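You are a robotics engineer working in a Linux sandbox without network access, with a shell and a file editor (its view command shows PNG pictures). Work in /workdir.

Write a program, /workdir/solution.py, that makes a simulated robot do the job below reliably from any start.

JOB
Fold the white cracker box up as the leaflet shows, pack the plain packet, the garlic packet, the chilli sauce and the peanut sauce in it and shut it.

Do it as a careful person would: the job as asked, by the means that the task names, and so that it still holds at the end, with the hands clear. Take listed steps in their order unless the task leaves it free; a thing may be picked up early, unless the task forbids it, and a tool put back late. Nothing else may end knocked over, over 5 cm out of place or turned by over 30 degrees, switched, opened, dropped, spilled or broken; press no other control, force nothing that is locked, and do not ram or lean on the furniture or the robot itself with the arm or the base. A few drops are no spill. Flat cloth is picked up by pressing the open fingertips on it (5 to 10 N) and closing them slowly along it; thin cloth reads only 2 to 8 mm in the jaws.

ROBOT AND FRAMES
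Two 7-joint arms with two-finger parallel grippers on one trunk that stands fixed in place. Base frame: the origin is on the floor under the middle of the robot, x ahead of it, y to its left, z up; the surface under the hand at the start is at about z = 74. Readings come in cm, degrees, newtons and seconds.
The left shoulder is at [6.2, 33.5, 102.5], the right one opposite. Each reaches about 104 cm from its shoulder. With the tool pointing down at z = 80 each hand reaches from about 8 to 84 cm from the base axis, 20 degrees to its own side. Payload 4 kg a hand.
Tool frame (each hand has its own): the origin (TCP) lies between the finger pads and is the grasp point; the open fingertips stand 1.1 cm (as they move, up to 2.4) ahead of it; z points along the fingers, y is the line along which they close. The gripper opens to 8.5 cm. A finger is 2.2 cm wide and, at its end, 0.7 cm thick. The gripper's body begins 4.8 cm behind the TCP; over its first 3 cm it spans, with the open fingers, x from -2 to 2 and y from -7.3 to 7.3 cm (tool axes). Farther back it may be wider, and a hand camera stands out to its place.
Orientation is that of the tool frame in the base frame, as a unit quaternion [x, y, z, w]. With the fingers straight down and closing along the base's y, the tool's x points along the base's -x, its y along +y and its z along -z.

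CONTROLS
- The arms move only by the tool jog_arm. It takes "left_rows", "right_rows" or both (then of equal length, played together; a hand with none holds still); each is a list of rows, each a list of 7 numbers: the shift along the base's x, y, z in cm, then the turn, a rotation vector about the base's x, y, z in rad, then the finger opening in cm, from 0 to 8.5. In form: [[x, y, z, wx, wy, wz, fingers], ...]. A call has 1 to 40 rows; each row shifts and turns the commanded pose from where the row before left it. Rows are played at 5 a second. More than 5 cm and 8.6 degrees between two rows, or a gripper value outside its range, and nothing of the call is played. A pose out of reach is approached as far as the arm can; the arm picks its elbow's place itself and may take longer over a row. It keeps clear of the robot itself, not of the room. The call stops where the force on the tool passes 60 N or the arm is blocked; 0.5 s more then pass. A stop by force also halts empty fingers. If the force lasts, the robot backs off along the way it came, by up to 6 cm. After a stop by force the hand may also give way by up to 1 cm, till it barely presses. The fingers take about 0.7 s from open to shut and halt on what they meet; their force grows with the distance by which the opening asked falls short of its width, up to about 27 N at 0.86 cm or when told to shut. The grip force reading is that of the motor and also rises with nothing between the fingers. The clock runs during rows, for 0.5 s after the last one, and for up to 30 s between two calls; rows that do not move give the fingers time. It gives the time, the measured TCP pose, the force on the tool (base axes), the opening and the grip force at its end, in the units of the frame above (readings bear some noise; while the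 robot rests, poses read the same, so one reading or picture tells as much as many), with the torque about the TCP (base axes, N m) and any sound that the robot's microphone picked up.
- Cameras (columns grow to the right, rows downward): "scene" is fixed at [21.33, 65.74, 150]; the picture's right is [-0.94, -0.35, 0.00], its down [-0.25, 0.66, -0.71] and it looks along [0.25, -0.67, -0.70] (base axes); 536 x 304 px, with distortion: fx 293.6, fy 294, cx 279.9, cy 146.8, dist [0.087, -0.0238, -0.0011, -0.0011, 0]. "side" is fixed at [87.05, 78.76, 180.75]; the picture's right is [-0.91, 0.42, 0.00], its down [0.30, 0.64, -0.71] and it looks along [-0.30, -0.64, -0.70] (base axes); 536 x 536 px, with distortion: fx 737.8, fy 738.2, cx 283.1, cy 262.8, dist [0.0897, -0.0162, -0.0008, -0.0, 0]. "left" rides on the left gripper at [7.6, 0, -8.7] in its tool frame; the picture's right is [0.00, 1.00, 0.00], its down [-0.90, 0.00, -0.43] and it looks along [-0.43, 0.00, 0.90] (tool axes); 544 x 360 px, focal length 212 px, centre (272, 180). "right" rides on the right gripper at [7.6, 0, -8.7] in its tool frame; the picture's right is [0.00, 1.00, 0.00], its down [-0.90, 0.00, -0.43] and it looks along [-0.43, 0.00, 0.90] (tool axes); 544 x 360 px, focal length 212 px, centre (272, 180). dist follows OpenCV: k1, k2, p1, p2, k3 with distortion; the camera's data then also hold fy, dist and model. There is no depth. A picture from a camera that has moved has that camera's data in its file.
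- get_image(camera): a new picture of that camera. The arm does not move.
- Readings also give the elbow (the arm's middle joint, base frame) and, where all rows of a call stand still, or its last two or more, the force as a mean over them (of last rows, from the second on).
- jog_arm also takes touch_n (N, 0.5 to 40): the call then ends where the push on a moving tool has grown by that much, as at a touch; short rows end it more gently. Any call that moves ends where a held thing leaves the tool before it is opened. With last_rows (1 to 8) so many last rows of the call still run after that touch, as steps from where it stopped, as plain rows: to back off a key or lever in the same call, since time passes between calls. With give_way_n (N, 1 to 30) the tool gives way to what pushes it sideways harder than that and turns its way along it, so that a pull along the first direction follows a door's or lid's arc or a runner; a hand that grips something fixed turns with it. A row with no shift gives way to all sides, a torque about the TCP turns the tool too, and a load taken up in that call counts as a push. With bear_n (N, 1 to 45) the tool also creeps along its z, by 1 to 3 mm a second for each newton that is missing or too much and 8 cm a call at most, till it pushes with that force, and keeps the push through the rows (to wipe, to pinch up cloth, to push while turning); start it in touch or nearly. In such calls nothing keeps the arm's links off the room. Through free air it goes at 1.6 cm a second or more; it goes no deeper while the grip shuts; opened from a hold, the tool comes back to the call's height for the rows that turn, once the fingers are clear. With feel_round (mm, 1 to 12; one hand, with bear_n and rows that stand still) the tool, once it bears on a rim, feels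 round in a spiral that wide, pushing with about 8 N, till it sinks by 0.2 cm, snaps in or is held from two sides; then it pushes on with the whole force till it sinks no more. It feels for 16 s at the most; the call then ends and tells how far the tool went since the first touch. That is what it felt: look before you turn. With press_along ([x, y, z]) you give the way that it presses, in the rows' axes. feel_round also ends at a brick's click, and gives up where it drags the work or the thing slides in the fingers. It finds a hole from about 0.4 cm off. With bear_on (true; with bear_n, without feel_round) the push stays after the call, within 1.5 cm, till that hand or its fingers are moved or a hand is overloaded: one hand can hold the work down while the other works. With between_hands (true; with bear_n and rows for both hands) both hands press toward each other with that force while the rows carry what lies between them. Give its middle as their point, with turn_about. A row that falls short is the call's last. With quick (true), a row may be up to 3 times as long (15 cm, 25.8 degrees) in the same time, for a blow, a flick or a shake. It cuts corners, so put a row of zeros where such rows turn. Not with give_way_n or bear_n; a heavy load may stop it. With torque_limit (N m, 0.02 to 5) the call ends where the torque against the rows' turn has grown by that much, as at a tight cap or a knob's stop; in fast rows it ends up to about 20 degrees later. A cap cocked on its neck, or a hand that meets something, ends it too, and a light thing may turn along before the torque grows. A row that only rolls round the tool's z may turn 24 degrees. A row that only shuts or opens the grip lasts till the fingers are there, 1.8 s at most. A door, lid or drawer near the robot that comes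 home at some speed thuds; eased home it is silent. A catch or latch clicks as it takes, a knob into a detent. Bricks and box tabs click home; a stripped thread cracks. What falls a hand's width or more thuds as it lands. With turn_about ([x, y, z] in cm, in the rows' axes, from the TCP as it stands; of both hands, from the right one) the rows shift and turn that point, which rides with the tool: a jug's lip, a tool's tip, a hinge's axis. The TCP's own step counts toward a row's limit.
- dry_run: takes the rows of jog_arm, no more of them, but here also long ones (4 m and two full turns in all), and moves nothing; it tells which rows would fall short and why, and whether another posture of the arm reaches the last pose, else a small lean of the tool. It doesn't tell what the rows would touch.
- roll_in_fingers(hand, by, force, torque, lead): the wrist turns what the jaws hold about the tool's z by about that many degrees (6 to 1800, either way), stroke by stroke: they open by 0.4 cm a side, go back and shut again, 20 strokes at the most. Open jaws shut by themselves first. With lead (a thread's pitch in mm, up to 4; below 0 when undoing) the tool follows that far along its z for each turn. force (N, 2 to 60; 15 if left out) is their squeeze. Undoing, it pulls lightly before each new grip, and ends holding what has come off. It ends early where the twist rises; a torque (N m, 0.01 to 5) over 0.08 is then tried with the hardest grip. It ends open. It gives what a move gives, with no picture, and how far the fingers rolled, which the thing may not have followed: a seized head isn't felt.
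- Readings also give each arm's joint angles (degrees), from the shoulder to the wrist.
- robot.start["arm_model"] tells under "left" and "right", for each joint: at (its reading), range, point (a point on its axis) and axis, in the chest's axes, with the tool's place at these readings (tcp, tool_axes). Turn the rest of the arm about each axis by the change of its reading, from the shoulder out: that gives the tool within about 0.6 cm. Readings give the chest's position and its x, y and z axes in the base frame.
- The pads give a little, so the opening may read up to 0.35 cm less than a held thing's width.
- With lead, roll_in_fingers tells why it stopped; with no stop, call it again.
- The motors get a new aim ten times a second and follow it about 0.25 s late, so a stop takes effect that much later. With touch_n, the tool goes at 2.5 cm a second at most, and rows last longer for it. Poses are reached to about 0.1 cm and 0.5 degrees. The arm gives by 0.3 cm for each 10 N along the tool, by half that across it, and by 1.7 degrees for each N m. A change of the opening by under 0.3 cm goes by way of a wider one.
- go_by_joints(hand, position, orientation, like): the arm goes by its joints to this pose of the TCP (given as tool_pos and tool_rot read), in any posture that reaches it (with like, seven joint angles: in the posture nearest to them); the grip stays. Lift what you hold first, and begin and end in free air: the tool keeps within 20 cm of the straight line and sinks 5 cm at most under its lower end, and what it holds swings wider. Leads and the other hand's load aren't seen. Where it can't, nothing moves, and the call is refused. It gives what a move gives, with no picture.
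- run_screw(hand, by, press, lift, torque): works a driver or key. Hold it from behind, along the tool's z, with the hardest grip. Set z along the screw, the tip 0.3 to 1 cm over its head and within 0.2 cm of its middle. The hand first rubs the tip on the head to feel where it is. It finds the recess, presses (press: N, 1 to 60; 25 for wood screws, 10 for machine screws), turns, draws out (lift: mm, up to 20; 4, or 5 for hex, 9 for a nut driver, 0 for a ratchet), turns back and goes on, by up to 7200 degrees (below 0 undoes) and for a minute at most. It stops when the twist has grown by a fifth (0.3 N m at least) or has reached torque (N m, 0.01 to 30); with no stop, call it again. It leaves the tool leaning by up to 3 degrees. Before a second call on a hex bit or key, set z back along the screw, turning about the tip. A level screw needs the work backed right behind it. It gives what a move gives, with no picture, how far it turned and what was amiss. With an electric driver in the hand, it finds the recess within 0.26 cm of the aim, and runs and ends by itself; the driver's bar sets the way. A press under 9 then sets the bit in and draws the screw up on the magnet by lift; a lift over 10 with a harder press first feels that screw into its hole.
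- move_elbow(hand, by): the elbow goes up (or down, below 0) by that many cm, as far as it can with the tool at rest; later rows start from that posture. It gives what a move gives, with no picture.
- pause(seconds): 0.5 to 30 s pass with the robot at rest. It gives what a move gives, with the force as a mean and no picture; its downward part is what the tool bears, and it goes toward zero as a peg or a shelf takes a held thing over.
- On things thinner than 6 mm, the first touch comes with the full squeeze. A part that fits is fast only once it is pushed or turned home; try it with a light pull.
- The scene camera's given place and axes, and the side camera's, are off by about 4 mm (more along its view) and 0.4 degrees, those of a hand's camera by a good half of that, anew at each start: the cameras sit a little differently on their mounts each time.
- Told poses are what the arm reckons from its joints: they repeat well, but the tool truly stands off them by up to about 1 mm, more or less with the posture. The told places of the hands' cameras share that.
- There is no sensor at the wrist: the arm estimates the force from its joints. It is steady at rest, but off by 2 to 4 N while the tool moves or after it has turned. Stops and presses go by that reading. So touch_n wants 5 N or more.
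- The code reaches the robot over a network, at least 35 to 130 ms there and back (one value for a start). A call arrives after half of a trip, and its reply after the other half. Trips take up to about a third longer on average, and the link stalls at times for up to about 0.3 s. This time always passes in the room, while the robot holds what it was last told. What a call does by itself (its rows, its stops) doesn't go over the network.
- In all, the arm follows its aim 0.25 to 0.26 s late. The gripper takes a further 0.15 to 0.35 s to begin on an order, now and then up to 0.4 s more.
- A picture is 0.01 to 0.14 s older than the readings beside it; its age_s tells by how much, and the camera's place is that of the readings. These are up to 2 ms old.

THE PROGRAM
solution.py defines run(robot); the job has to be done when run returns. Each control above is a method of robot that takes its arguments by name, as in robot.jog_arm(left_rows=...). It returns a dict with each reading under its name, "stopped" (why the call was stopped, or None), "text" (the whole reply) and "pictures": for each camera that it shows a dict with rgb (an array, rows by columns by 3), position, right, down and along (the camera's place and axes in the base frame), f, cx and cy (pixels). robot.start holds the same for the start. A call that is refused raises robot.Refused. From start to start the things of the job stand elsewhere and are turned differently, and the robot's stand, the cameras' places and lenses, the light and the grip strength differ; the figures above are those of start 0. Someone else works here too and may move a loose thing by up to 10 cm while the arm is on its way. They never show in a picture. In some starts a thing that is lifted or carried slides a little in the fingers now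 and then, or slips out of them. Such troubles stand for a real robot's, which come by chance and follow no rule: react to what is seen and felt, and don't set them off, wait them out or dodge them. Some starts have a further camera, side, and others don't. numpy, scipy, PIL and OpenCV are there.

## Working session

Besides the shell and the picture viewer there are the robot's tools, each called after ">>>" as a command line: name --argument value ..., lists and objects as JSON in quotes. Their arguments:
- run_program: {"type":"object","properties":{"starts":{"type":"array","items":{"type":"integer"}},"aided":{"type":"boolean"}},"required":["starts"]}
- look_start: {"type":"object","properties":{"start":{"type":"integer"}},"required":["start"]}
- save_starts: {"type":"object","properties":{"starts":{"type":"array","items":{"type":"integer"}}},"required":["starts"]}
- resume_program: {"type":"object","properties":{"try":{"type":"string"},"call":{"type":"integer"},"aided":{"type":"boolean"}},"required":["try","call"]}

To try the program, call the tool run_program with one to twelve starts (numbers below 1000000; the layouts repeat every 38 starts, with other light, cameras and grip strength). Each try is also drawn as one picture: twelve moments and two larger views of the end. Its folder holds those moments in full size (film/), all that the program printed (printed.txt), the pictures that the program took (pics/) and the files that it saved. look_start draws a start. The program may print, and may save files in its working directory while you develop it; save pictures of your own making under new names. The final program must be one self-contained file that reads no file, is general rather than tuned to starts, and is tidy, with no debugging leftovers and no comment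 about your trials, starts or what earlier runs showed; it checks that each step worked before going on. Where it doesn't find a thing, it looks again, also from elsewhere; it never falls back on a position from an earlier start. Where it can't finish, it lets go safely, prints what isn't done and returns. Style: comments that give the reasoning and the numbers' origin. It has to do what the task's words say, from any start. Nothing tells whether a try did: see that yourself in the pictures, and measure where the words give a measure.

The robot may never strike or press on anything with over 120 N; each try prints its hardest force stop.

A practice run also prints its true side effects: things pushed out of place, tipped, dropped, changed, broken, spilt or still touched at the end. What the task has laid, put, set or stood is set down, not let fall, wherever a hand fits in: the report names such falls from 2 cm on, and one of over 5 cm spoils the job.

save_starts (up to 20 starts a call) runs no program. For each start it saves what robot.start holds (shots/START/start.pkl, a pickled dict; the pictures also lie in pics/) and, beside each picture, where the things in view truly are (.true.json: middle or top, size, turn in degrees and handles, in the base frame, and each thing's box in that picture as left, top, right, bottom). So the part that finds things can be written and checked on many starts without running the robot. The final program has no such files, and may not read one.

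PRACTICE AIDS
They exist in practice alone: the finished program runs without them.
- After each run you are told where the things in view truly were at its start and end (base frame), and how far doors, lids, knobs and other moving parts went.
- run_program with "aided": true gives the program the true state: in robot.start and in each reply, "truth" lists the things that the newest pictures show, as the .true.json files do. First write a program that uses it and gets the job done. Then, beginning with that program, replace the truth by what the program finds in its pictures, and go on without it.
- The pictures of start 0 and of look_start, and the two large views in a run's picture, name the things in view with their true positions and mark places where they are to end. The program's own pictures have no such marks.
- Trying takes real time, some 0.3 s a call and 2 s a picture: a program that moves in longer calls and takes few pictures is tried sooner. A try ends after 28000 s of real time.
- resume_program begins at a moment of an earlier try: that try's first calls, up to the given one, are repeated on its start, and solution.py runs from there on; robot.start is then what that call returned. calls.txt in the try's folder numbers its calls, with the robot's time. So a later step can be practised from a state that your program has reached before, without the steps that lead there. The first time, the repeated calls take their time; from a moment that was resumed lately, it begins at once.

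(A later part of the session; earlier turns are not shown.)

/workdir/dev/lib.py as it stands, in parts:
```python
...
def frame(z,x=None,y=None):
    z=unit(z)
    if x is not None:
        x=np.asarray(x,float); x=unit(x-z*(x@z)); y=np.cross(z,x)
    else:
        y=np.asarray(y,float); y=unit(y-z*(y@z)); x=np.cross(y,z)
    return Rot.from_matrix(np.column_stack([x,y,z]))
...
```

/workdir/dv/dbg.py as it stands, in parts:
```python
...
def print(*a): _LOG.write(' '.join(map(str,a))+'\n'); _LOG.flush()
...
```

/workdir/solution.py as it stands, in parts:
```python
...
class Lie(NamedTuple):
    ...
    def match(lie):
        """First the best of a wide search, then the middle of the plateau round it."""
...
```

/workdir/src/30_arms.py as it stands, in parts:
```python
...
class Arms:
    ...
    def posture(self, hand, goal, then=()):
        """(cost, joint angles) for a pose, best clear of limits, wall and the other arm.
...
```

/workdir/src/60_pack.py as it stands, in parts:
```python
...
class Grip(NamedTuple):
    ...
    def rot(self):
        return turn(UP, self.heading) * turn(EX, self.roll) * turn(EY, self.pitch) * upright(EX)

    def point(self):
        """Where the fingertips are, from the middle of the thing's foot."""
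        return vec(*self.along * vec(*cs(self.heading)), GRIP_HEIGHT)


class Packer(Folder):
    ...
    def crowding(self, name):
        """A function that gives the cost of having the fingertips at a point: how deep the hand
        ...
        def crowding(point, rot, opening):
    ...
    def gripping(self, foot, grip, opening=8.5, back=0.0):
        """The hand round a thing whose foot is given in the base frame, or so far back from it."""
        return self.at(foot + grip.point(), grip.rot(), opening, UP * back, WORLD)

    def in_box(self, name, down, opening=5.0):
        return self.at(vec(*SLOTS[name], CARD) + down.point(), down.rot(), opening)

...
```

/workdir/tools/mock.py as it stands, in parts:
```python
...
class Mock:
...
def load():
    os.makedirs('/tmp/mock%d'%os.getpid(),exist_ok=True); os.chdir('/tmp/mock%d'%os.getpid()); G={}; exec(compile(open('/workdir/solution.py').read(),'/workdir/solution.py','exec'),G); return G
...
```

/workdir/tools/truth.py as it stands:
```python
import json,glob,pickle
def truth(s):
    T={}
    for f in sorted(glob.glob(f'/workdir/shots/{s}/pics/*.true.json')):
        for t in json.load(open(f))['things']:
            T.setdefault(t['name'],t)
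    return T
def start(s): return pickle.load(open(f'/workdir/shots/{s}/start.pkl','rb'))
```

```bash
cd /workdir; ls runs | tail -12; cat dv/dbg.py dv/e3.py dv/e5.py dv/e6.py | head -150; ls runs/103_*2544*
```

```text
101_start2585
101_start2626
102_start2421
102_start2462
102_start2503
102_start2544
102_start2585
102_start2626
103_start2421
103_start2462
103_start2544
103_start2626
import re as _re, pickle as _pk, builtins as _bi, time as _time
np.set_printoptions(precision=2, suppress=True, linewidth=200)
_LOG=open('log.txt','w')
def print(*a): _LOG.write(' '.join(map(str,a))+'\n'); _LOG.flush()
SHORT={'left side':'LS','right side':'RS','left front ear':'LFE','right front ear':'RFE','left back ear':'LBE','right back ear':'RBE','front wall':'FW','wall top':'WT','inner wall':'IW','back wall':'BW','lid':'LID','left lid wing':'LW','right lid wing':'RW','lid flap':'FL'}
MINE={('side',-1):'LS',('side',1):'RS',('front ear',-1):'LFE',('front ear',1):'RFE',('back ear',-1):'LBE',('back ear',1):'RBE','front':'FW','top':'WT','inner':'IW','back':'BW','lid':'LID',('wing',-1):'LW',('wing',1):'RW','flap':'FL'}
_D=dict(T={},new={},seen={},n=0,job=None,depth=0)
_call=Arms.call
def _take(r):
    if r.get('truth'):
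        tr=r['truth']; tr=tr['things'] if isinstance(tr,dict) else tr
        _D['new']={t['name'].replace('white cracker box ',''):t for t in tr}; _D['T'].update(_D['new'])
def _dcall(self,name,**a):
    try: r=_call(self,name,**a)
    except Trouble as e: print('  REFUSED',name,str(e)[:250]); raise
    _D['n']+=1
    for l in r.get('text','').split('\n'):
        if l and not _re.match(r'(left|right)_|chest|time|(left|right) joints allow|taken|stops so far|hardest press',l): print('  TEXT',_D['n'],l[:110],*[_f(self.force(h),0) for h in HANDS if 'stop' in l])
    _take(r)
    if name=='get_image':
        c=a['camera']; p=r['pictures'][c]; j=_D['job']
        _pk.dump(dict(cam=c,pic=p,truth=_D['new'],T=_D['T'],opening=self.state.get(c+'_opening'),mount=self.mount.get(c),joints={h:self.state[h+'_joint angles'] for h in HANDS},frame=j and j.frame and j.frame.pose,angles=j and j.angles,springy=j and j.springy),open('v%03d_%s.pkl'%(_D['n'],c),'wb'))
    return r
Arms.call=_dcall
def _truepose(T=None):
    T=T or _D['new']; b=T.get('white cracker box')
    if not b: return None
    p={k:np.array(v['pivot'][:2]) for k,v in T.items() if 'pivot' in v}; yaw=b['yaw']
    for a,c,o in(('left side','right side',0),('front wall','back wall',90)):
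        if a in p and c in p: d=p[c]-p[a]; yaw=np.clip(np.degrees(np.arctan2(d[1],d[0]))-o,b['yaw']-.5,b['yaw']+.5); break
    return vec(*b['centre'][:2],yaw)
def _changes():
    t=_D['new']; out=[]
    for k,v in SHORT.items():
        if k in t and abs(t[k]['now']-_D['seen'].get(k,0))>2.5: _D['seen'][k]=t[k]['now']; out.append(f"{v}={t[k]['now']:.0f}")
    return ' '.join(out)
_f=lambda v,n=1:','.join(f'{x:.{n}f}' for x in v)
def _err(j):
    p=_truepose()
    return '' if p is None or j.frame is None else 'e(%s)'%_f(j.frame.pose-p)
def _trace(cls,name,show):
    old=getattr(cls,name)
    def new(self,*a,**k):
        _D['job']=self
        try: r=old(self,*a,**k)
        except Trouble as e: raise
        s=show(self,r,*a,**k)
        if s is not None: print(f"{_D['n']} {name}",s,_changes())
        return r
    setattr(cls,name,new)
_fit=fit_box
def fit_box(*a,**k): r=_fit(*a,**k); _D['fit']=r[2:]; return r
def _hand(j,h): return f"{h[0]}({_f(j.tip(h))}) F({_f(j.frame.rot.inv().apply(j.arms.force(h)),0)})"
_trace(Bench,'look',lambda j,r,h,*c: f"{h[0]} {_err(j)} {_D['fit'][0]}/{_D['fit'][1]} "+' '.join(f"{MINE[n]}~{j.angles[n]:.0f}" for n in c))
_trace(Bench,'survey',lambda j,r: f"t={j.arms.state['time']:.0f} {_f(j.frame.pose)} {_err(j)} table {_f(j.table.frame.pose)} goods {len(j.goods)}")
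_trace(Bench,'best_place',lambda j,r,*a,**k: f"{_f(j.frame.pose,0)} -> {_f(r.pose,0)}")
_trace(Bench,'pin',lambda j,r,h,*a: _hand(j,h))
_ea=ear_angle
def ear_angle(*a): r=_ea(*a); print('  ear~',r); return r
for _n in 'lift_edge lift_front fold_over tip_front catch_front roll_front seat_front'.split(): _trace(Folder,_n,lambda j,r,*a,**k:_err(j))
def _save(j,tag):
    _pk.dump(dict(frame=j.frame.pose,angles=j.angles,springy=j.springy,holding=j.holding,roles=(j.remote,j.fore,j.aft,j.packer),goods=j.goods,wall=0,table=dict(vars(j.table),frame=j.table.frame.pose),mount=j.arms.mount,aim={h:(p.position,p.rot.as_quat(),p.opening) for h,p in j.arms.aim.items()},model=j.arms.robot.start['arm_model'],n=_D['n']),open(f's_{tag}.pkl','wb'))
def _load(cls,robot,path):
    S=_pk.load(open('/workdir/runs/'+path,'rb')); robot.start['arm_model']=S['model']; j=cls(robot); _D['job']=j; _D['n']=S['n']
    j.frame=Frame(*S['frame']); j.angles=S['angles']; j.springy=S['springy']; j.holding=S['holding']; j.remote,j.fore,j.aft,j.packer=S.get('roles',(False,'right','left','right')); vars(j.table).update(S['table']); j.arms.mount=S['mount']; j.arms.wall=j.table.frame=Frame(*j.table.frame); j.goods=S['goods']
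    j.arms.aim={h:Pose(p,Rot.from_quat(q),g) for h,(p,q,g) in S['aim'].items()}; return j
def _arms(robot): _take(robot.start)
def _gerr(j,n):
    t=_D['new'].get(n)
    if not t or n not in j.goods: return f'{n[:2]}?'
    g=j.goods[n]; tp=_truepose(_D['T']); L=Frame(*tp).local(np.array(t['centre']))
    return f"{n[:2]} err({_f(g[:2]-t['centre'][:2])}"+(f",{wrap(g[2]-t['yaw'],180):.0f}" if n in PACKETS else '')+f") true in box({_f(L)}"+(f",{wrap(t['yaw']-tp[2],180):.0f}" if n in PACKETS else '')+")"
_trace(Packer,'notice',lambda j,r,n: f"{_gerr(j,n)}")
_trace(Packer,'plan_grip',lambda j,r,n: f"{n} {_f(r[0])} way {r[1][0]}")
_trace(Packer,'grasp',lambda j,r,n,*g: f"g={j.arms.pose(j.packer).opening:.2f} {j.arms.state[j.packer+'_grip_force']:.0f}N")
_trace(Packer,'carry',lambda j,r,n,d: f"g={j.arms.pose(j.packer).opening:.2f} {_gerr(j,n)[-28:]}")
_trace(Packer,'set_down',lambda j,r,n,d: f"{_err(j)}")

_steps=steps
def steps(j):
    _D['job']=j
    def wrapped(i,m):
        def f(*a):
            try: m(*a)
            except Trouble: print(_D['n'],'FAIL',i,_err(j),_changes()); raise
            print(f"{_D['n']} == {i} {m.__name__ if m.__name__!='new' else 'survey'} t={j.arms.state['time']:.0f}",_err(j),_changes()); _save(j,i)
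        return f
    return [(w,wrapped(i,m),*a) for i,(w,m,*a) in enumerate(_steps(j))]
def _resume(robot,run,i,upto=99):
    j=_load(Packer,robot,f'{run}/s_{i}.pkl'); return j,steps(j)[i+1:upto+1]
def _show(j,n):
    t=_D['T'].get(n); print('  STATE',n,'tilt',t.get('tilt',0),'yaw',t['yaw'],'local',_f(j.frame.local(np.array(t['centre']))))
def _drops(j,todo):
    """todo: name -> y in the box's frame at which the fingers open"""
    old=Arms.jog; cur=[None]; oc=Packer.carry
    def carry(self,n,d): cur[0]=n; return oc(self,n,d)
    Packer.carry=carry
    def jog(self,hand,*p,**k):
        if k.get('swing')!=6 or cur[0] not in todo: return old(self,hand,*p,**k)
        y=todo.pop(cur[0]); ys=[j.frame.local(q.position)[1] for q in p]; i=min(int(np.searchsorted(ys,y)),len(p)-1); t=(y-ys[i-1])/(ys[i]-ys[i-1])
        q=Pose(p[i-1].position*(1-t)+p[i].position*t,p[i].rot,p[i].opening)
        old(self,hand,*p[:i],q,**k); self.carrying=None; old(self,hand,q.moved(opening=6.6),still=4); self.sync(hand); self.carrying=cur[0]
        self.wait(1); self.view(hand); _show(j,cur[0]); raise Trouble('dropped for practice')
    Arms.jog=jog
def _views(j,n):
    c=np.array(_D['T'][n]['centre'])*(1,1,0)
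    for d,cam in (((-2,-4),EX),((-2,5),EX),((0,0),-EY)):
        j.station('right',c+vec(*d,18),upright(cam),8.5,frame=WORLD); j.arms.view('right')
_ff=find_fallen
def find_fallen(v,w,n,*a):
    r=_ff(v,w,n,*a); t=_D['T'][n]
    print('  FALLEN',n,tuple(r[2])[:2],'head %.0f'%r[1][2],'c %.2f'%r[0],'err',_f(r[1][:2]-t['centre'][:2]),'true',t.get('tilt',0),t['yaw'],'z %.1f'%(t['centre'][2]-74)); return r
_trace(Packer,'plan_righting',lambda j,r,*a:' | '.join(f"{_f(j.frame.local(p.position))} z({_f(p.rot.apply(UP),2)}) x({_f(p.rot.apply(EX),2)}) {p.opening:.1f}" for p in r[::4]))
_trace(Packer,'set_right',lambda j,r,n: _show(j,n) or n)
_lg=Bench.let_go
def _let(j):
    n=j.arms.carrying; print('  let go',n,_hand(j,j.packer),'g %.2f'%j.arms.pose(j.packer).opening); _lg(j)
Bench.let_go=_let
def run(robot):
    _arms(robot); j=Packer(robot); rng=np.random.default_rng(int(abs(robot.start['left_tool_pos'][0])*1000))
    todo={n:rng.uniform(-9.4,-6.6) for n in rng.choice(list(SLOTS),3,replace=False)}; print('DROPS',{k[:6]:round(v,1) for k,v in todo.items()})
    _drops(j,todo); perform(j,steps(j))
calls.txt
film
film.png
log.txt
pics
printed.txt
s_0.pkl
s_1.pkl
s_10.pkl
s_11.pkl
s_12.pkl
s_13.pkl
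s_14.pkl
s_15.pkl
s_16.pkl
s_17.pkl
s_2.pkl
s_3.pkl
s_4.pkl
s_5.pkl
s_6.pkl
s_7.pkl
s_8.pkl
s_9.pkl
solution.py
v006_left.pkl
v009_left.pkl
v012_left.pkl
v015_right.pkl
v018_right.pkl
v019_scene.pkl
v021_right.pkl
v025_right.pkl
v031_left.pkl
v044_left.pkl
v050_left.pkl
v056_left.pkl
v061_right.pkl
v066_left.pkl
v078_left.pkl
v085_right.pkl
v091_left.pkl
v098_left.pkl
v105_left.pkl
v112_left.pkl
v118_right.pkl
v125_right.pkl
v132_right.pkl
v140_right.pkl
v152_right.pkl
v172_right.pkl
v178_right.pkl
v183_right.pkl
v190_left.pkl
v202_left.pkl
v209_right.pkl
v215_left.pkl
v228_left.pkl
v236_right.pkl
v243_left.pkl
v255_left.pkl
v262_right.pkl
v267_left.pkl
v277_left.pkl
v282_right.pkl
v285_right.pkl
v287_right.pkl
v297_right.pkl
v299_right.pkl
v301_right.pkl
v303_right.pkl
v305_right.pkl
v307_right.pkl
v310_right.pkl
v312_right.pkl
v322_right.pkl
v325_right.pkl
v327_right.pkl
v334_right.pkl
v341_right.pkl
v343_right.pkl
v345_right.pkl
v347_right.pkl
v349_right.pkl
v356_right.pkl
v358_right.pkl
v360_right.pkl
v362_right.pkl
v364_right.pkl
v370_right.pkl
v372_right.pkl
v374_right.pkl
v376_right.pkl
v378_right.pkl
v385_right.pkl
v387_right.pkl
v389_right.pkl
v391_right.pkl
v393_right.pkl
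v399_right.pkl
v401_right.pkl
v403_right.pkl
v405_right.pkl
v407_right.pkl
v416_right.pkl
v418_right.pkl
v420_right.pkl
v430_right.pkl
v433_right.pkl
v435_right.pkl
v437_right.pkl
v439_right.pkl
v446_right.pkl
v448_right.pkl
v450_right.pkl
v458_right.pkl
v460_right.pkl
v462_right.pkl
v472_right.pkl
```

```bash
cd /workdir; for r in 103_start2544 103_start2462 102_start2421; do echo "### $r"; awk '/== 16/{f=1} f' runs/$r/log.txt | grep -v "^  FALLEN" | cut -c1-190 | head -28; done
```

```text
### 103_start2544
277 == 16 raise_lid t=577 e(-0.1,0.1,0.3) 
282 look r e(-0.1,-0.2,0.2) 100/135  
282 plan_grip plain packet 45.3,20.0,-8.0,1.6,7.0 way 0 
285 notice pl err(-0.1,-0.2,-1) true in box(0.3,-36.0,1.7,40) 
287 notice pl err(-0.2,-0.3,-1) true in box(0.3,-36.0,1.7,40) 
290 grasp g=5.20 32N 
  TEXT 291 stopped in row 7 (right hand): the held thing left the tool; the commanded pose is now the measured one -1,-2,-6 0,-1,-1
291 FAIL 17 e(-0.1,-0.2,-0.1) 
Could not pack the plain packet: a move of the right hand ended early: stopped in row 7 (right hand): the held thing left the tool; the commanded pose is now the measured one.
  let go plain packet r(0.9,-29.9,5.9) F(-0,-1,-1) g 4.12
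297 look r e(-0.2,-0.3,0.2) 110/129  
  STATE plain packet tilt 0 yaw 45.0 local 0.5,-35.7,1.7
305 set_right plain packet 
307 look r e(-0.2,-0.3,0.1) 112/129  
307 plan_grip plain packet 45.2,20.0,-8.0,1.6,7.0 way 0 
310 notice pl err(-0.1,-0.2,-1) true in box(0.4,-36.0,1.7,39) 
312 notice pl err(-0.2,-0.3,-1) true in box(0.4,-36.0,1.7,39) 
315 grasp g=5.16 32N 
316 carry g=5.12 pl? 
  TEXT 317 stopped in row 13 (right hand): the force on the tool changed by as much as was asked; the commanded pose now  0,-2,-6 0,2,2
  let go plain packet r(-1.1,4.1,2.0) F(0,2,2) g 5.04
319 set_down e(-0.2,-0.3,0.1) 
322 look r e(-0.2,-0.3,0.2) 106/129  
322 == 17 pack t=667 e(-0.2,-0.3,0.2) 
322 plan_grip garlic packet 75.9,0.0,0.0,0.0,7.0 way 0 
325 notice ga err(-0.1,-0.2,-1) true in box(2.3,-22.3,1.7,69) 
327 notice ga err(-0.1,-0.2,-1) true in box(2.3,-22.3,1.7,69) 
330 grasp g=4.84 33N 
### 103_start2462
272 == 16 raise_lid t=570 e(-0.1,0.3,0.1) 
277 look r e(-0.0,-0.1,0.2) 110/131  LW=97
277 plan_grip plain packet -84.1,0.0,-8.0,0.0,7.0 way 0 
280 notice pl err(-0.1,-0.5,0) true in box(-10.6,-17.9,1.7,-83) 
282 notice pl err(-0.2,-0.3,1) true in box(-10.6,-17.9,1.7,-83) 
285 grasp g=5.15 20N 
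  STATE plain packet tilt 2 yaw 136.0 local -6.8,-6.6,6.8
289 FAIL 17 e(-0.0,-0.1,0.2) 
Could not pack the plain packet: dropped for practice.
  let go plain packet r(-6.6,-6.7,8.3) F(-1,-0,-1) g 6.65
295 look r e(-0.0,-0.3,0.1) 81/130  
304 plan_righting -7.2,-7.1,6.8 z(-0.25,0.24,-0.94) x(0.68,-0.65,-0.34) 7.6 | -9.4,-19.6,4.7 z(-0.33,0.08,-0.94) x(0.91,-0.22,-0.34) 4.1 
308 grasp g=4.92 21N 
  TEXT 309 heard: thud
  TEXT 309 stopped in row 17 (right hand): the held thing left the tool; the commanded pose is now the measured one 0,1,-1 2,0,-2
Could not stand the plain packet up: a move of the right hand ended early: stopped in row 17 (right hand): the held thing left the tool; the commanded pose is now the measured one.
  let go plain packet r(-10.2,-19.4,6.7) F(2,0,-2) g 4.12
315 look r e(-0.0,-0.3,0.4) 104/130  
  STATE plain packet tilt 0 yaw 144.0 local -9.7,-19.5,1.7
323 set_right plain packet 
325 look r e(-0.0,-0.3,0.4) 102/127  
325 plan_grip plain packet 323.0,10.0,0.0,0.0,7.0 way 0 
327 notice pl err(-0.1,-0.2,0) true in box(-9.6,-19.9,1.7,-35) 
329 notice pl err(-0.1,-0.3,1) true in box(-9.6,-19.9,1.7,-35) 
332 grasp g=4.92 21N 
333 carry g=4.92 pl? 
  let go plain packet r(-2.7,4.2,1.7) F(1,2,1) g 4.92
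336 set_down e(-0.0,-0.3,0.4) 
### 102_start2421
276 == 16 raise_lid t=561 e(-0.1,0.3,0.5) 
281 look r e(-0.2,-0.2,0.2) 111/133  LW=97
281 plan_grip plain packet 166.3,0.0,8.0,0.0,7.0 way 180 
283 notice pl err(-0.3,-0.2,1) true in box(-4.5,-32.2,1.7,-13) 
285 notice pl err(-0.3,-0.1,1) true in box(-4.5,-32.2,1.7,-13) 
288 grasp g=5.14 19N 
  TEXT 289 stopped in row 8 (right hand): the held thing left the tool; the commanded pose is now the measured one 1,-0,-0 0,1,-0
289 FAIL 17 e(-0.2,-0.2,-0.1) 
Could not pack the plain packet: a move of the right hand ended early: stopped in row 8 (right hand): the held thing left the tool; the commanded pose is now the measured one.
  let go plain packet r(-4.4,-26.1,5.9) F(-0,1,-0) g 4.07
294 look r e(-0.3,-0.1,0.2) 113/130  
296 look r e(-0.2,-0.2,-0.2) 89/107  
298 look r e(-0.3,-0.2,-0.2) 93/121  
  STATE plain packet tilt 0 yaw 169.0 local -4.4,-32.4,1.7
307 set_right plain packet 
307 plan_grip plain packet 349.5,0.0,-8.0,0.0,7.0 way 0 
309 notice pl err(-0.0,0.0,-1) true in box(-4.6,-32.6,1.7,-11) 
311 notice pl err(-0.1,-0.1,0) true in box(-4.6,-32.6,1.7,-11) 
314 grasp g=5.14 20N 
315 carry g=5.11 pl? 
  let go plain packet r(-2.7,4.2,2.0) F(-0,-1,4) g 5.11
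318 set_down e(-0.3,-0.2,0.1) 
321 look r e(-0.1,-0.1,0.2) 111/146  
321 == 17 pack t=653 e(-0.1,-0.1,0.2) 
321 plan_grip garlic packet -81.9,0.0,0.0,0.0,7.0 way 0 
324 notice ga err(-0.1,-0.2,0) true in box(8.0,-26.0,1.7,-82) 
326 notice ga err(-0.2,-0.1,-0) true in box(8.0,-26.0,1.7,-82) 
329 grasp g=4.92 21N 
```

```bash
cd /workdir; grep -h " grasp g=\| pick g=" runs/0[7-9]*/log.txt runs/10*/log.txt 2>/dev/null | awk '{print $3,$4}' | sort | uniq -c | sort -k2 | awk '{printf "%s:%s(%s) ", $2,$3,$1}' | fold -w 200; echo; grep -l "left the tool" runs/0[7-9]*/log.txt runs/10*/log.txt
```

```text
g=3.33:21N(1) g=3.33:37N(1) g=3.33:38N(1) g=3.35:21N(1) g=3.37:20N(1) g=4.32:8N(1) g=4.32:9N(1) g=4.33:8N(2) g=4.36:6N(2) g=4.36:7N(1) g=4.37:4N(1) g=4.37:8N(1) g=4.37:9N(4) g=4.40:5N(1) g=4.44:6N(1) 
g=4.48:9N(1) g=4.59:25N(1) g=4.60:21N(1) g=4.60:25N(1) g=4.65:24N(1) g=4.65:25N(1) g=4.66:20N(1) g=4.66:26N(1) g=4.66:30N(1) g=4.67:22N(5) g=4.67:24N(2) g=4.67:26N(1) g=4.67:28N(2) g=4.67:30N(1) g=4.6
7:31N(3) g=4.67:32N(2) g=4.67:36N(1) g=4.67:38N(1) g=4.68:16N(1) g=4.68:18N(1) g=4.68:20N(2) g=4.68:22N(1) g=4.68:26N(1) g=4.68:27N(1) g=4.68:28N(1) g=4.68:29N(2) g=4.68:33N(3) g=4.68:34N(4) g=4.68:35
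N(2) g=4.68:36N(1) g=4.68:38N(2) g=4.68:41N(1) g=4.69:41N(1) g=4.69:42N(1) g=4.71:21N(1) g=4.71:22N(2) g=4.71:24N(1) g=4.71:31N(1) g=4.71:34N(1) g=4.71:38N(1) g=4.71:42N(2) g=4.72:21N(2) g=4.72:26N(1)
 g=4.72:29N(4) g=4.72:32N(4) g=4.72:33N(2) g=4.72:34N(1) g=4.72:36N(2) g=4.72:39N(4) g=4.72:42N(4) g=4.73:19N(1) g=4.73:21N(1) g=4.73:22N(2) g=4.73:28N(2) g=4.73:32N(1) g=4.73:34N(3) g=4.73:37N(1) g=4
.73:41N(1) g=4.73:42N(2) g=4.74:20N(1) g=4.74:22N(1) g=4.74:25N(1) g=4.74:31N(1) g=4.74:34N(1) g=4.75:23N(1) g=4.75:33N(1) g=4.76:24N(1) g=4.76:27N(1) g=4.76:28N(1) g=4.76:29N(1) g=4.76:36N(1) g=4.76:
37N(1) g=4.79:39N(1) g=4.80:23N(1) g=4.80:31N(1) g=4.80:34N(2) g=4.83:30N(1) g=4.83:40N(1) g=4.84:31N(1) g=4.84:32N(1) g=4.84:33N(1) g=4.84:40N(1) g=4.86:30N(1) g=4.87:22N(1) g=4.87:24N(1) g=4.87:28N(
1) g=4.87:33N(9) g=4.87:34N(4) g=4.87:37N(1) g=4.88:27N(1) g=4.88:28N(1) g=4.88:29N(2) g=4.88:30N(1) g=4.88:31N(1) g=4.88:32N(2) g=4.88:34N(5) g=4.88:35N(3) g=4.88:36N(1) g=4.88:37N(1) g=4.89:26N(1) g
=4.89:27N(2) g=4.89:28N(2) g=4.89:31N(2) g=4.90:28N(2) g=4.90:40N(1) g=4.91:20N(1) g=4.91:21N(3) g=4.91:23N(1) g=4.91:24N(2) g=4.91:26N(1) g=4.91:36N(1) g=4.92:19N(1) g=4.92:20N(1) g=4.92:21N(5) g=4.9
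2:22N(2) g=4.92:24N(2) g=4.96:34N(1) g=5.01:39N(1) g=5.08:36N(1) g=5.11:21N(1) g=5.12:19N(1) g=5.12:26N(1) g=5.12:29N(1) g=5.12:30N(1) g=5.12:31N(1) g=5.12:32N(2) g=5.12:33N(1) g=5.13:29N(1) g=5.14:18
N(1) g=5.14:19N(1) g=5.14:20N(1) g=5.15:20N(7) g=5.16:19N(1) g=5.16:31N(2) g=5.16:32N(1) g=5.16:33N(1) g=5.17:30N(1) g=5.19:28N(1) g=5.20:32N(1) g=5.21:36N(1) g=5.35:22N(1) g=5.40:28N(1) g=5.43:34N(1)
 
runs/072_start32/log.txt
runs/077_start459/log.txt
runs/077_start578/log.txt
runs/085_start1/log.txt
runs/088_start842/log.txt
runs/093_start1391/log.txt
runs/093_start1471/log.txt
runs/093_start1549/log.txt
runs/093_start1627/log.txt
runs/093_start1666/log.txt
runs/096_start1391/log.txt
runs/102_start2421/log.txt
runs/102_start2462/log.txt
runs/102_start2626/log.txt
runs/103_start2462/log.txt
runs/103_start2544/log.txt
runs/103_start2626/log.txt
```

```bash
cd /workdir; cat > tools/slips.py <<'E'
import glob,re,collections
T=collections.defaultdict(lambda:[0,0]); 
for f in sorted(glob.glob('runs/0[7-9]*/log.txt')+glob.glob('runs/1*/log.txt')):
    L=open(f).read().split('\n'); plan=None
    for i,l in enumerate(L):
        m=re.match(r'\d+ plan_grip (\w+) \w+ ([-\d.,]+)',l)
        if m: plan=(m[1],[float(x) for x in m[2].split(',')])
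        if 'plan_righting' in l: plan=None
        m=re.match(r'\d+ (grasp|pick) g=([\d.]+) (\d+)N',l)
        if m and plan:
            nxt=' '.join(L[i+1:i+4]); s='left the tool' in nxt.split('carry')[0] 
            key=('pk' if plan[0] in('plain','garlic') else 'cup', abs(plan[1][2]))
            T[key][0]+=1; T[key][1]+=s
            if s: print(f.split('/')[1],plan,m[2],m[3],re.search(r'row \d+',nxt)[0], 'thud' in nxt)
            plan=None
for k in sorted(T): print(k,T[k])
E
python3 tools/slips.py
```

```text
088_start842 ('chilli', [0.0, 0.0, -8.0, 0.0, 7.0]) 4.67 31 row 9 False
093_start1627 ('garlic', [16.8, 0.0, 0.0, 0.0, 7.0]) 4.84 31 row 13 False
096_start1391 ('peanut', [0.0, 0.0, 0.0, 0.0, 7.0]) 4.73 34 row 7 False
102_start2421 ('plain', [166.3, 0.0, 8.0, 0.0, 7.0]) 5.14 19 row 8 False
103_start2462 ('garlic', [-46.7, -10.0, -8.0, -1.6, 7.0]) 5.15 20 row 8 False
103_start2544 ('plain', [45.3, 20.0, -8.0, 1.6, 7.0]) 5.20 32 row 7 False
('cup', 0.0) [93, 1]
('cup', 8.0) [14, 1]
('pk', 0.0) [91, 1]
('pk', 8.0) [31, 3]
('pk', 16.0) [3, 0]
```

```bash
cd /workdir; for p in '07' '08' '09' '100' '101' '102' '103'; do echo -n "$p: "; grep -h "plan_grip \(plain\|garlic\)" runs/${p}*/log.txt 2>/dev/null | awk '{split($5,a,","); r=(a[3]<0?-a[3]:a[3]); c[r]++} END{for(k in c) printf "roll%s=%d ",k,c[k]; print ""}'; done; grep -n "def plan_grip" -A48 final_a.py | head -60; for r in 103_start2544 103_start2462 102_start2421; do echo $(( ${r##*start} % 38 )); done
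```

```text
07: roll8=7 roll0.0=21 roll8.0=1 roll16=2 
08: roll16.0=1 roll8=2 roll0.0=28 roll8.0=2 roll16=1 
09: roll8=5 roll0.0=37 roll8.0=2 
100: roll0.0=3 
101: 
102: roll8=5 roll0.0=16 roll8.0=3 
103: roll8=5 roll0.0=14 roll8.0=2 
1681:    def plan_grip(self, name):
1682-        """The grip that keeps the hand clear of everything round a thing, with the least lean.
1683-
1684-        A lean about the closing line is kept till the thing is set down. A sideways lean is not:
1685-        the pads tilt the thing to themselves.
1686-        """
1687-        arms, foot = self.arms, self.foot(name)
1688-        middle, room = WORLD.world(foot), self.table.room(least=11)
1689-        near = [rim_points(card_faces(self.frame, self.angles))[1]]
1690-        for other in set(self.goods) - {name}:
1691-            corners = outline(other, self.goods[other]) + UP * (GOODS_HEIGHT - 0.5)
1692-            near += [np.linspace(a, b, 40 // len(corners), endpoint=False)
1693-                     for a, b in zip(corners, np.roll(corners, 1, 0))]
1694-        near = cKDTree(np.concatenate(near))
1695-        headings = self.goods[name][2] + vec(0, 180) if name in PACKETS else range(0, 360, 15)
1696-        options = []
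1697-        for choice in product(headings, (0, -10, 10, -20, 20, -30, 30), (0, -8, 8, -16, 16),
1698-                              (0, -1.6, 1.6, -3.2, 3.2) if name in PACKETS else [0], (7.0, 6.0)):
1699-            grip = Grip(*choice)
1700-            point, balls = middle + grip.point(), hand_balls(grip.opening)
1701-            centres = point + grip.rot().apply(balls[:, :3])
1702-            gaps = np.array([near.query(centres)[0] - 0.4,
1703-                             self.table.frame.local(centres)[:, 1] - 1.5,
1704-                             # The leaflet leans back, and so leaves more room higher up.
1705-                             room(centres) + 0.5 * (centres[:, 2] - TABLE_Z)]) - balls[:, 3]
1706-            stretch = arms.chain[self.packer].stretch(Pose(point, grip.rot()))
1707-            options.append((12 * (np.minimum(gaps, 0) ** 2).sum() + max(0, stretch - 69) ** 2
1708-                            + (grip.pitch / 16) ** 2 + (grip.roll / 9) ** 2
1709-                            + (grip.along / 3) ** 2 + 7 - grip.opening, grip))
1710-        best, least = None, np.inf
1711-        for cost, grip in sorted(options)[:60]:
1712-            for way in (0, 180):
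1713-                twist = abs(wrap(self.frame.yaw + way - grip.heading))
1714-                if cost < least and twist < 140:
1715-                    down = grip._replace(heading=way, roll=0)
1716-                    # Towards the near side, the back ear stands in the finger's way.
1717-                    total = cost + twist / 90 + (name == PLAIN) * max(0, -down.point()[0])
1718-                    total += arms.posture(self.packer, self.gripping(foot, grip),
1719-                                          [self.in_box(name, down)])[0]
1720-                    if total < least:
1721-                        best, least = (grip, down), total
1722-        if best is None:
1723-            raise Trouble(f'the {name} is out of reach')
1724-        return best
1725-
1726-    def gripping(self, foot, grip, opening=8.5, back=0.0):
1727-        """The hand round a thing whose foot is given in the base frame, or so far back from it."""
1728-        return self.at(foot + grip.point(), grip.rot(), opening, UP * back, WORLD)
1729-
36
30
27
```

```bash
cd /workdir; cat tools/kmock.py | head -40; cat tools/rep.py; cat dv/all.py dv/zz.py dv/e4.py
```

```text
"""kinematics-only dry run of solution.py: python3 tools/kmock.py STARTS"""
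import sys; sys.path.insert(0,'/workdir/tools')
from mock import *
from multiprocessing import Pool
def handpts(p,R,g):
    L=[(0,0,1.5,1.2),(0,0,-1,1.5)]+[(0,y,-5,2.5) for y in(-3,3)]+[(0,y,-9,3.7) for y in(-2.7,2.7)]+[(7.6,0,-10,2.5),(0,0,-14,4.5),(0,0,-20,4.5),(0,0,-26,5)]
    L=np.array(L,float); return p+L[:,:3]@R.T,L[:,3]
def one(n):
    G=load(); m=Mock(n,G); m.heard='heard: click, click'; out=[]
    T=m.T; b=T['white cracker box']
    G['fit_box']=lambda v,f,a,*x,**k:(f,dict(a),100,100); G['_D']['fit']=(0,0)
    G['crease_angle']=lambda v,f,a,w,n,*x:a.get(n,0)
    G['ear_angle']=lambda *a:88
    G['find_goods']=lambda *a,**k:{**{n:np.r_[T[n]['centre'][:2],T[n]['yaw']] for n in G['PACKETS']+G['CUPS'] if n in T},**(G['_D']['job'].goods if G['_D']['job'] else {}),**placed}
    pk=G['Packer'].pack
    def pack(j,*a): m.grip=1; pk(j,*a); m.grip=0
    sd=G['Packer'].set_down; placed={}
    def set_down(j,name,end): sd(j,name,end); placed[name]=np.r_[j.frame.world((*G['SLOTS'][name],0))[:2],j.frame.yaw]
    G['Packer'].set_down=set_down
    G['Packer'].pack=pack; m.grip=0
    add=G['Table'].add
    G['Table'].add=lambda s,v,f,**k: add(s,v,f) if any(v.told is p for p in m.start['pictures'].values()) else None
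    fb=G['Table'].find_borders
    def find(s,f):
        fb(s,f); x,y,h=s.frame.pose
        if n%38!=1: y=-49.5 if y>-52 else -54.5 if y>-57 else -59.5; s.frame=G['Frame'](max(x,29.5),y,0)
        s.clutter=s.frame.local(G['MAP'])[...,1]>90; W['end']=(y if n%38!=1 else -49.5,0); s.colour.setdefault('right',0); s.colour.setdefault('left',0)
    G['Table'].find_borders=find
    def pin(j,h,push,*path): j.arms.jog(h,*path); j.holding=h
    G['Bench'].pin=pin
    if 'mock_setup' in G: G['mock_setup'](m)
    W=dict(apart=(99,0),wall=(99,0),lim=(99,''),miss=(0,0))
    def watch(h):
        pts={}
        for k in m.H:
            p,R,P,_=m.K[k].forward(m.q[k]); a,r=handpts(p,R,m.g[k]); bd=m.K[k].body(m.q[k])[4:17]
            pts[k]=(np.vstack([a,bd]),np.r_[r,[6]*len(bd)])
        (a,r),(c,s)=pts['left'],pts['right']
        d=(np.linalg.norm(a[:,None]-c,axis=2)-r[:,None]-s).min(); N=G['_D']['n']
        W['apart']=min(W['apart'],(round(d,1),N))
def rep(f,*pairs):
    p='/workdir/'+f; s=open(p).read()
    for a,b in zip(pairs[::2],pairs[1::2]):
        assert s.count(a)==1,(f,s.count(a),a[:60]); s=s.replace(a,b)
    open(p,'w').write(s)
_run0=run
def run(robot):
    _run0(robot); j=_D['job']; j.arms.wait(20); print('wait',_D['new'].get('lid',{}).get('now'))
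_run=run
def run(robot):
    import traceback
    try: _arms(robot); _run(robot)
    except Trouble as e: print('GAVE UP',str(e)[:100])
    except Exception: print('CRASH',traceback.format_exc()[-900:])
def run(robot):
    _arms(robot); j,st=_resume(robot,'093_start1391',16,21)
    _drops(j,{CHILLI:-6.9,PEANUT:-8.9,GARLIC:-9.2})
    perform(j,st)
    for n in SLOTS: _show(j,n)
```

```bash
cd /workdir; export OMP_NUM_THREADS=1 OPENBLAS_NUM_THREADS=1; sed -n 1,30p tools/mock.py; ./build all.py; cat > tools/rollcost.py <<'E'
import sys,glob,os; sys.path.insert(0,'/workdir/tools')
from mock import *
import pickle
G=load()
for d in sorted(glob.glob('/workdir/runs/10[23]*')+glob.glob('/workdir/runs/093*')):
    if not os.path.exists(d+'/s_16.pkl'): continue
    n=int(d.split('start')[1])%38
    m=Mock(n,G); j=G['_load'](G['Packer'],m,d.split('/')[-1]+'/s_16.pkl')
    for name in G['SLOTS']:
        foot,cr=j.foot(name),j.crowding(name); P=name in G['PACKETS']
        H=j.goods[name][2]+np.array([0,180]) if P else range(0,360,15); best={}
        for c in G['product'](H,(0,-10,10,-20,20,-30,30),(0,-8,8,-16,16),(0,-1.6,1.6,-3.2,3.2) if P else [0],(7.0,6.0)):
            g=G['Grip'](*c); k=cr(foot+g.point(),g.rot(),g.opening); t=k+(g.pitch/16)**2+(g.along/3)**2+7-g.opening
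            best[abs(g.roll)]=min(best.get(abs(g.roll),(99,0)),(t,k))
        if best[0][0]>best[8][0]+.79: print(d[-13:],name[:5],{r:'%.1f(%.1f)'%v for r,v in best.items()})
        j.goods.pop(name)
E
timeout 550 python3 tools/rollcost.py
```

```text
"""kinematic mock: python3 tools/mock.py STARTS..  (runs solution.py in /tmp)"""
import sys,os,pickle,copy,numpy as np,cv2
sys.path.insert(0,'/workdir/tools')
from truth import truth,start
from scipy.spatial.transform import Rotation as Rot
class Mock:
    class Refused(Exception): pass
    def __init__(s,n,G):
        s.G=G; s.n=n; s.start=start(n); s.T=truth(n); s.t=0; s.H=('left','right')
        s.K={h:G['Chain'](s.start,h) for h in s.H}; s.q={h:np.radians(s.start[h+'_joint angles']) for h in s.H}
        s.cmd={h:s.K[h].forward(s.q[h])[:2] for h in s.H}; s.g={h:8.5 for h in s.H}; s.F={h:np.zeros(3) for h in s.H}; s.calls=0; s.watch=lambda h:None; s.render=None; s.heard=''
    def reply(s,stopped=None):
        r=dict(stopped=stopped,text=s.heard,time=round(s.t,1),pictures={}); s.calls+=1
        for h in s.H:
            p,R,P,_=s.K[h].forward(s.q[h])
            r.update({h+'_tool_pos':p,h+'_tool_rot':Rot.from_matrix(R).as_quat(),h+'_opening':s.g[h],h+'_wrist_force':s.F[h],h+'_grip_force':0,h+'_joint angles':np.degrees(s.q[h]).round(2).tolist(),h+'_elbow':P[3].round(1)})
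        return r
    def track(s,h):
        K=s.K[h]; p,Rm=s.cmd[h]; q=s.q[h].copy()
        for i in range(12):
            x,R,P,A=K.forward(q); e=np.r_[(p-x)/30,Rot.from_matrix(Rm@R.T).as_rotvec()]
            if np.abs(e).max()<3e-4: break
            J=np.vstack([np.cross(A,x-P).T/30,A.T]); dq=J.T@np.linalg.solve(J@J.T+1e-4*np.eye(6),e)
            q=np.clip(q+dq*min(1,0.15/np.abs(dq).max()),K.limit[:,0],K.limit[:,1])
        s.q[h]=q; s.watch(h)
    def jog_arm(s,left_rows=None,right_rows=None,**o):
        for h,rows in(('left',left_rows),('right',right_rows)):
            if rows is None: continue
            assert 1<=len(rows)<=40; s.t+=0.2*len(rows)+0.6
            for r in rows:
093_start1331 peanu {0: '3.5(0.0)', 8: '2.4(0.8)', 16: '1.6(0.0)'}
093_start1783 garli {0: '2.1(0.6)', 8: '1.1(0.0)', 16: '0.3(0.0)'}
102_start2585 peanu {0: '2.6(1.1)', 8: '1.6(0.0)', 16: '1.6(0.0)'}
```

```bash
cd /workdir; export OMP_NUM_THREADS=1 OPENBLAS_NUM_THREADS=1; cat > tools/rollcost.py <<'E'
import sys,glob,os; sys.path.insert(0,'/workdir/tools')
from mock import *
import pickle
from multiprocessing import Pool
def one(d):
    G=load(); out=[]
    n=int(d.split('start')[1])%38
    m=Mock(n,G); j=G['_load'](G['Packer'],m,d.split('/')[-1]+'/s_16.pkl')
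    v=sorted(glob.glob(d+'/v*.pkl')); v=[x for x in v if int(x.split('/v')[-1][:3])>G['_D']['n']][0]
    J=pickle.load(open(v,'rb'))['joints']
    for h in J: j.arms.state[h+'_joint angles']=J[h]
    for name in G['SLOTS']:
        foot,cr=j.foot(name),j.crowding(name); P=name in G['PACKETS']
        H=j.goods[name][2]+np.array([0,180]) if P else range(0,360,15); O={0:[],8:[]}
        for c in G['product'](H,(0,-10,10,-20,20,-30,30),(0,-8,8),(0,-1.6,1.6,-3.2,3.2) if P else [0],(7.0,6.0)):
            g=G['Grip'](*c); k=cr(foot+g.point(),g.rot(),g.opening); t=k+(g.pitch/16)**2+(g.along/3)**2+7-g.opening
            O[abs(g.roll)].append((t,g))
        best={}
        for r in O:
            b=(99,)
            for cost,g in sorted(O[r])[:30]:
                for way in (0,180):
                    tw=abs(G['wrap'](j.frame.yaw+way-g.heading))
                    if cost<b[0] and tw<140:
                        dn=g._replace(heading=way,roll=0); p=j.arms.posture(j.packer,j.gripping(foot,g),[j.in_box(name,dn)])[0]
                        b=min(b,(cost+tw/90+(name==G['PLAIN'])*max(0,-dn.point()[0])+p,cost,p))
            best[r]=b
        if best[0][0]>best[8][0]+.79: out.append((d[-13:],name[:5],{r:np.round(v,1).tolist() for r,v in best.items()}))
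        j.goods.pop(name)
    return out
D=[d for d in sorted(glob.glob('/workdir/runs/102*')+glob.glob('/workdir/runs/093*')) if os.path.exists(d+'/s_16.pkl')]
for o in Pool(2).map(one,D):
    for x in o: print(*x)
E
timeout 550 python3 tools/rollcost.py
```

```text
093_start1432 peanu {0: [1.9, 0.4, 0.9], 8: [1.0, 0.0, 1.0]}
093_start1471 plain {0: [1.9, 0.4, 1.4], 8: [0.6, 0.0, 0.5]}
093_start1549 peanu {0: [4.9, 0.4, 3.7], 8: [3.7, 0.4, 2.8]}
093_start1588 plain {0: [2.4, 0.4, 1.0], 8: [1.2, 0.0, 0.2]}
093_start1588 garli {0: [3.1, 1.5, 1.0], 8: [2.1, 0.7, 0.9]}
093_start1627 plain {0: [3.9, 0.4, 3.0], 8: [2.5, 0.4, 1.6]}
093_start1627 chill {0: [1.3, 0.4, 0.6], 8: [0.3, 0.0, 0.3]}
093_start1666 plain {0: [1.1, 0.0, 1.0], 8: [0.2, 0.0, 0.2]}
093_start1666 peanu {0: [5.1, 0.4, 3.9], 8: [3.9, 0.4, 3.0]}
093_start1783 garli {0: [7.7, 2.7, 4.7], 8: [5.6, 1.8, 3.4]}
093_start1783 peanu {0: [0.9, 0.0, 0.9], 8: [0.1, 0.0, 0.1]}
102_start2421 plain {0: [2.3, 0.4, 1.7], 8: [0.9, 0.0, 0.7]}
102_start2462 plain {0: [2.5, 0.4, 1.2], 8: [1.2, 0.0, 0.3]}
102_start2462 garli {0: [3.9, 1.5, 1.8], 8: [2.8, 0.7, 1.6]}
102_start2503 garli {0: [6.9, 0.4, 6.0], 8: [3.7, 1.5, 1.7]}
102_start2544 plain {0: [4.0, 1.8, 1.7], 8: [3.1, 1.5, 1.2]}
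102_start2585 peanu {0: [6.1, 2.8, 3.3], 8: [4.6, 2.0, 2.4]}
102_start2626 plain {0: [4.3, 1.5, 1.7], 8: [3.3, 1.5, 0.6]}
102_start2626 chill {0: [2.0, 0.4, 0.9], 8: [1.0, 0.0, 1.0]}
102_start2626 peanu {0: [2.4, 0.4, 1.2], 8: [1.5, 0.0, 1.5]}
```

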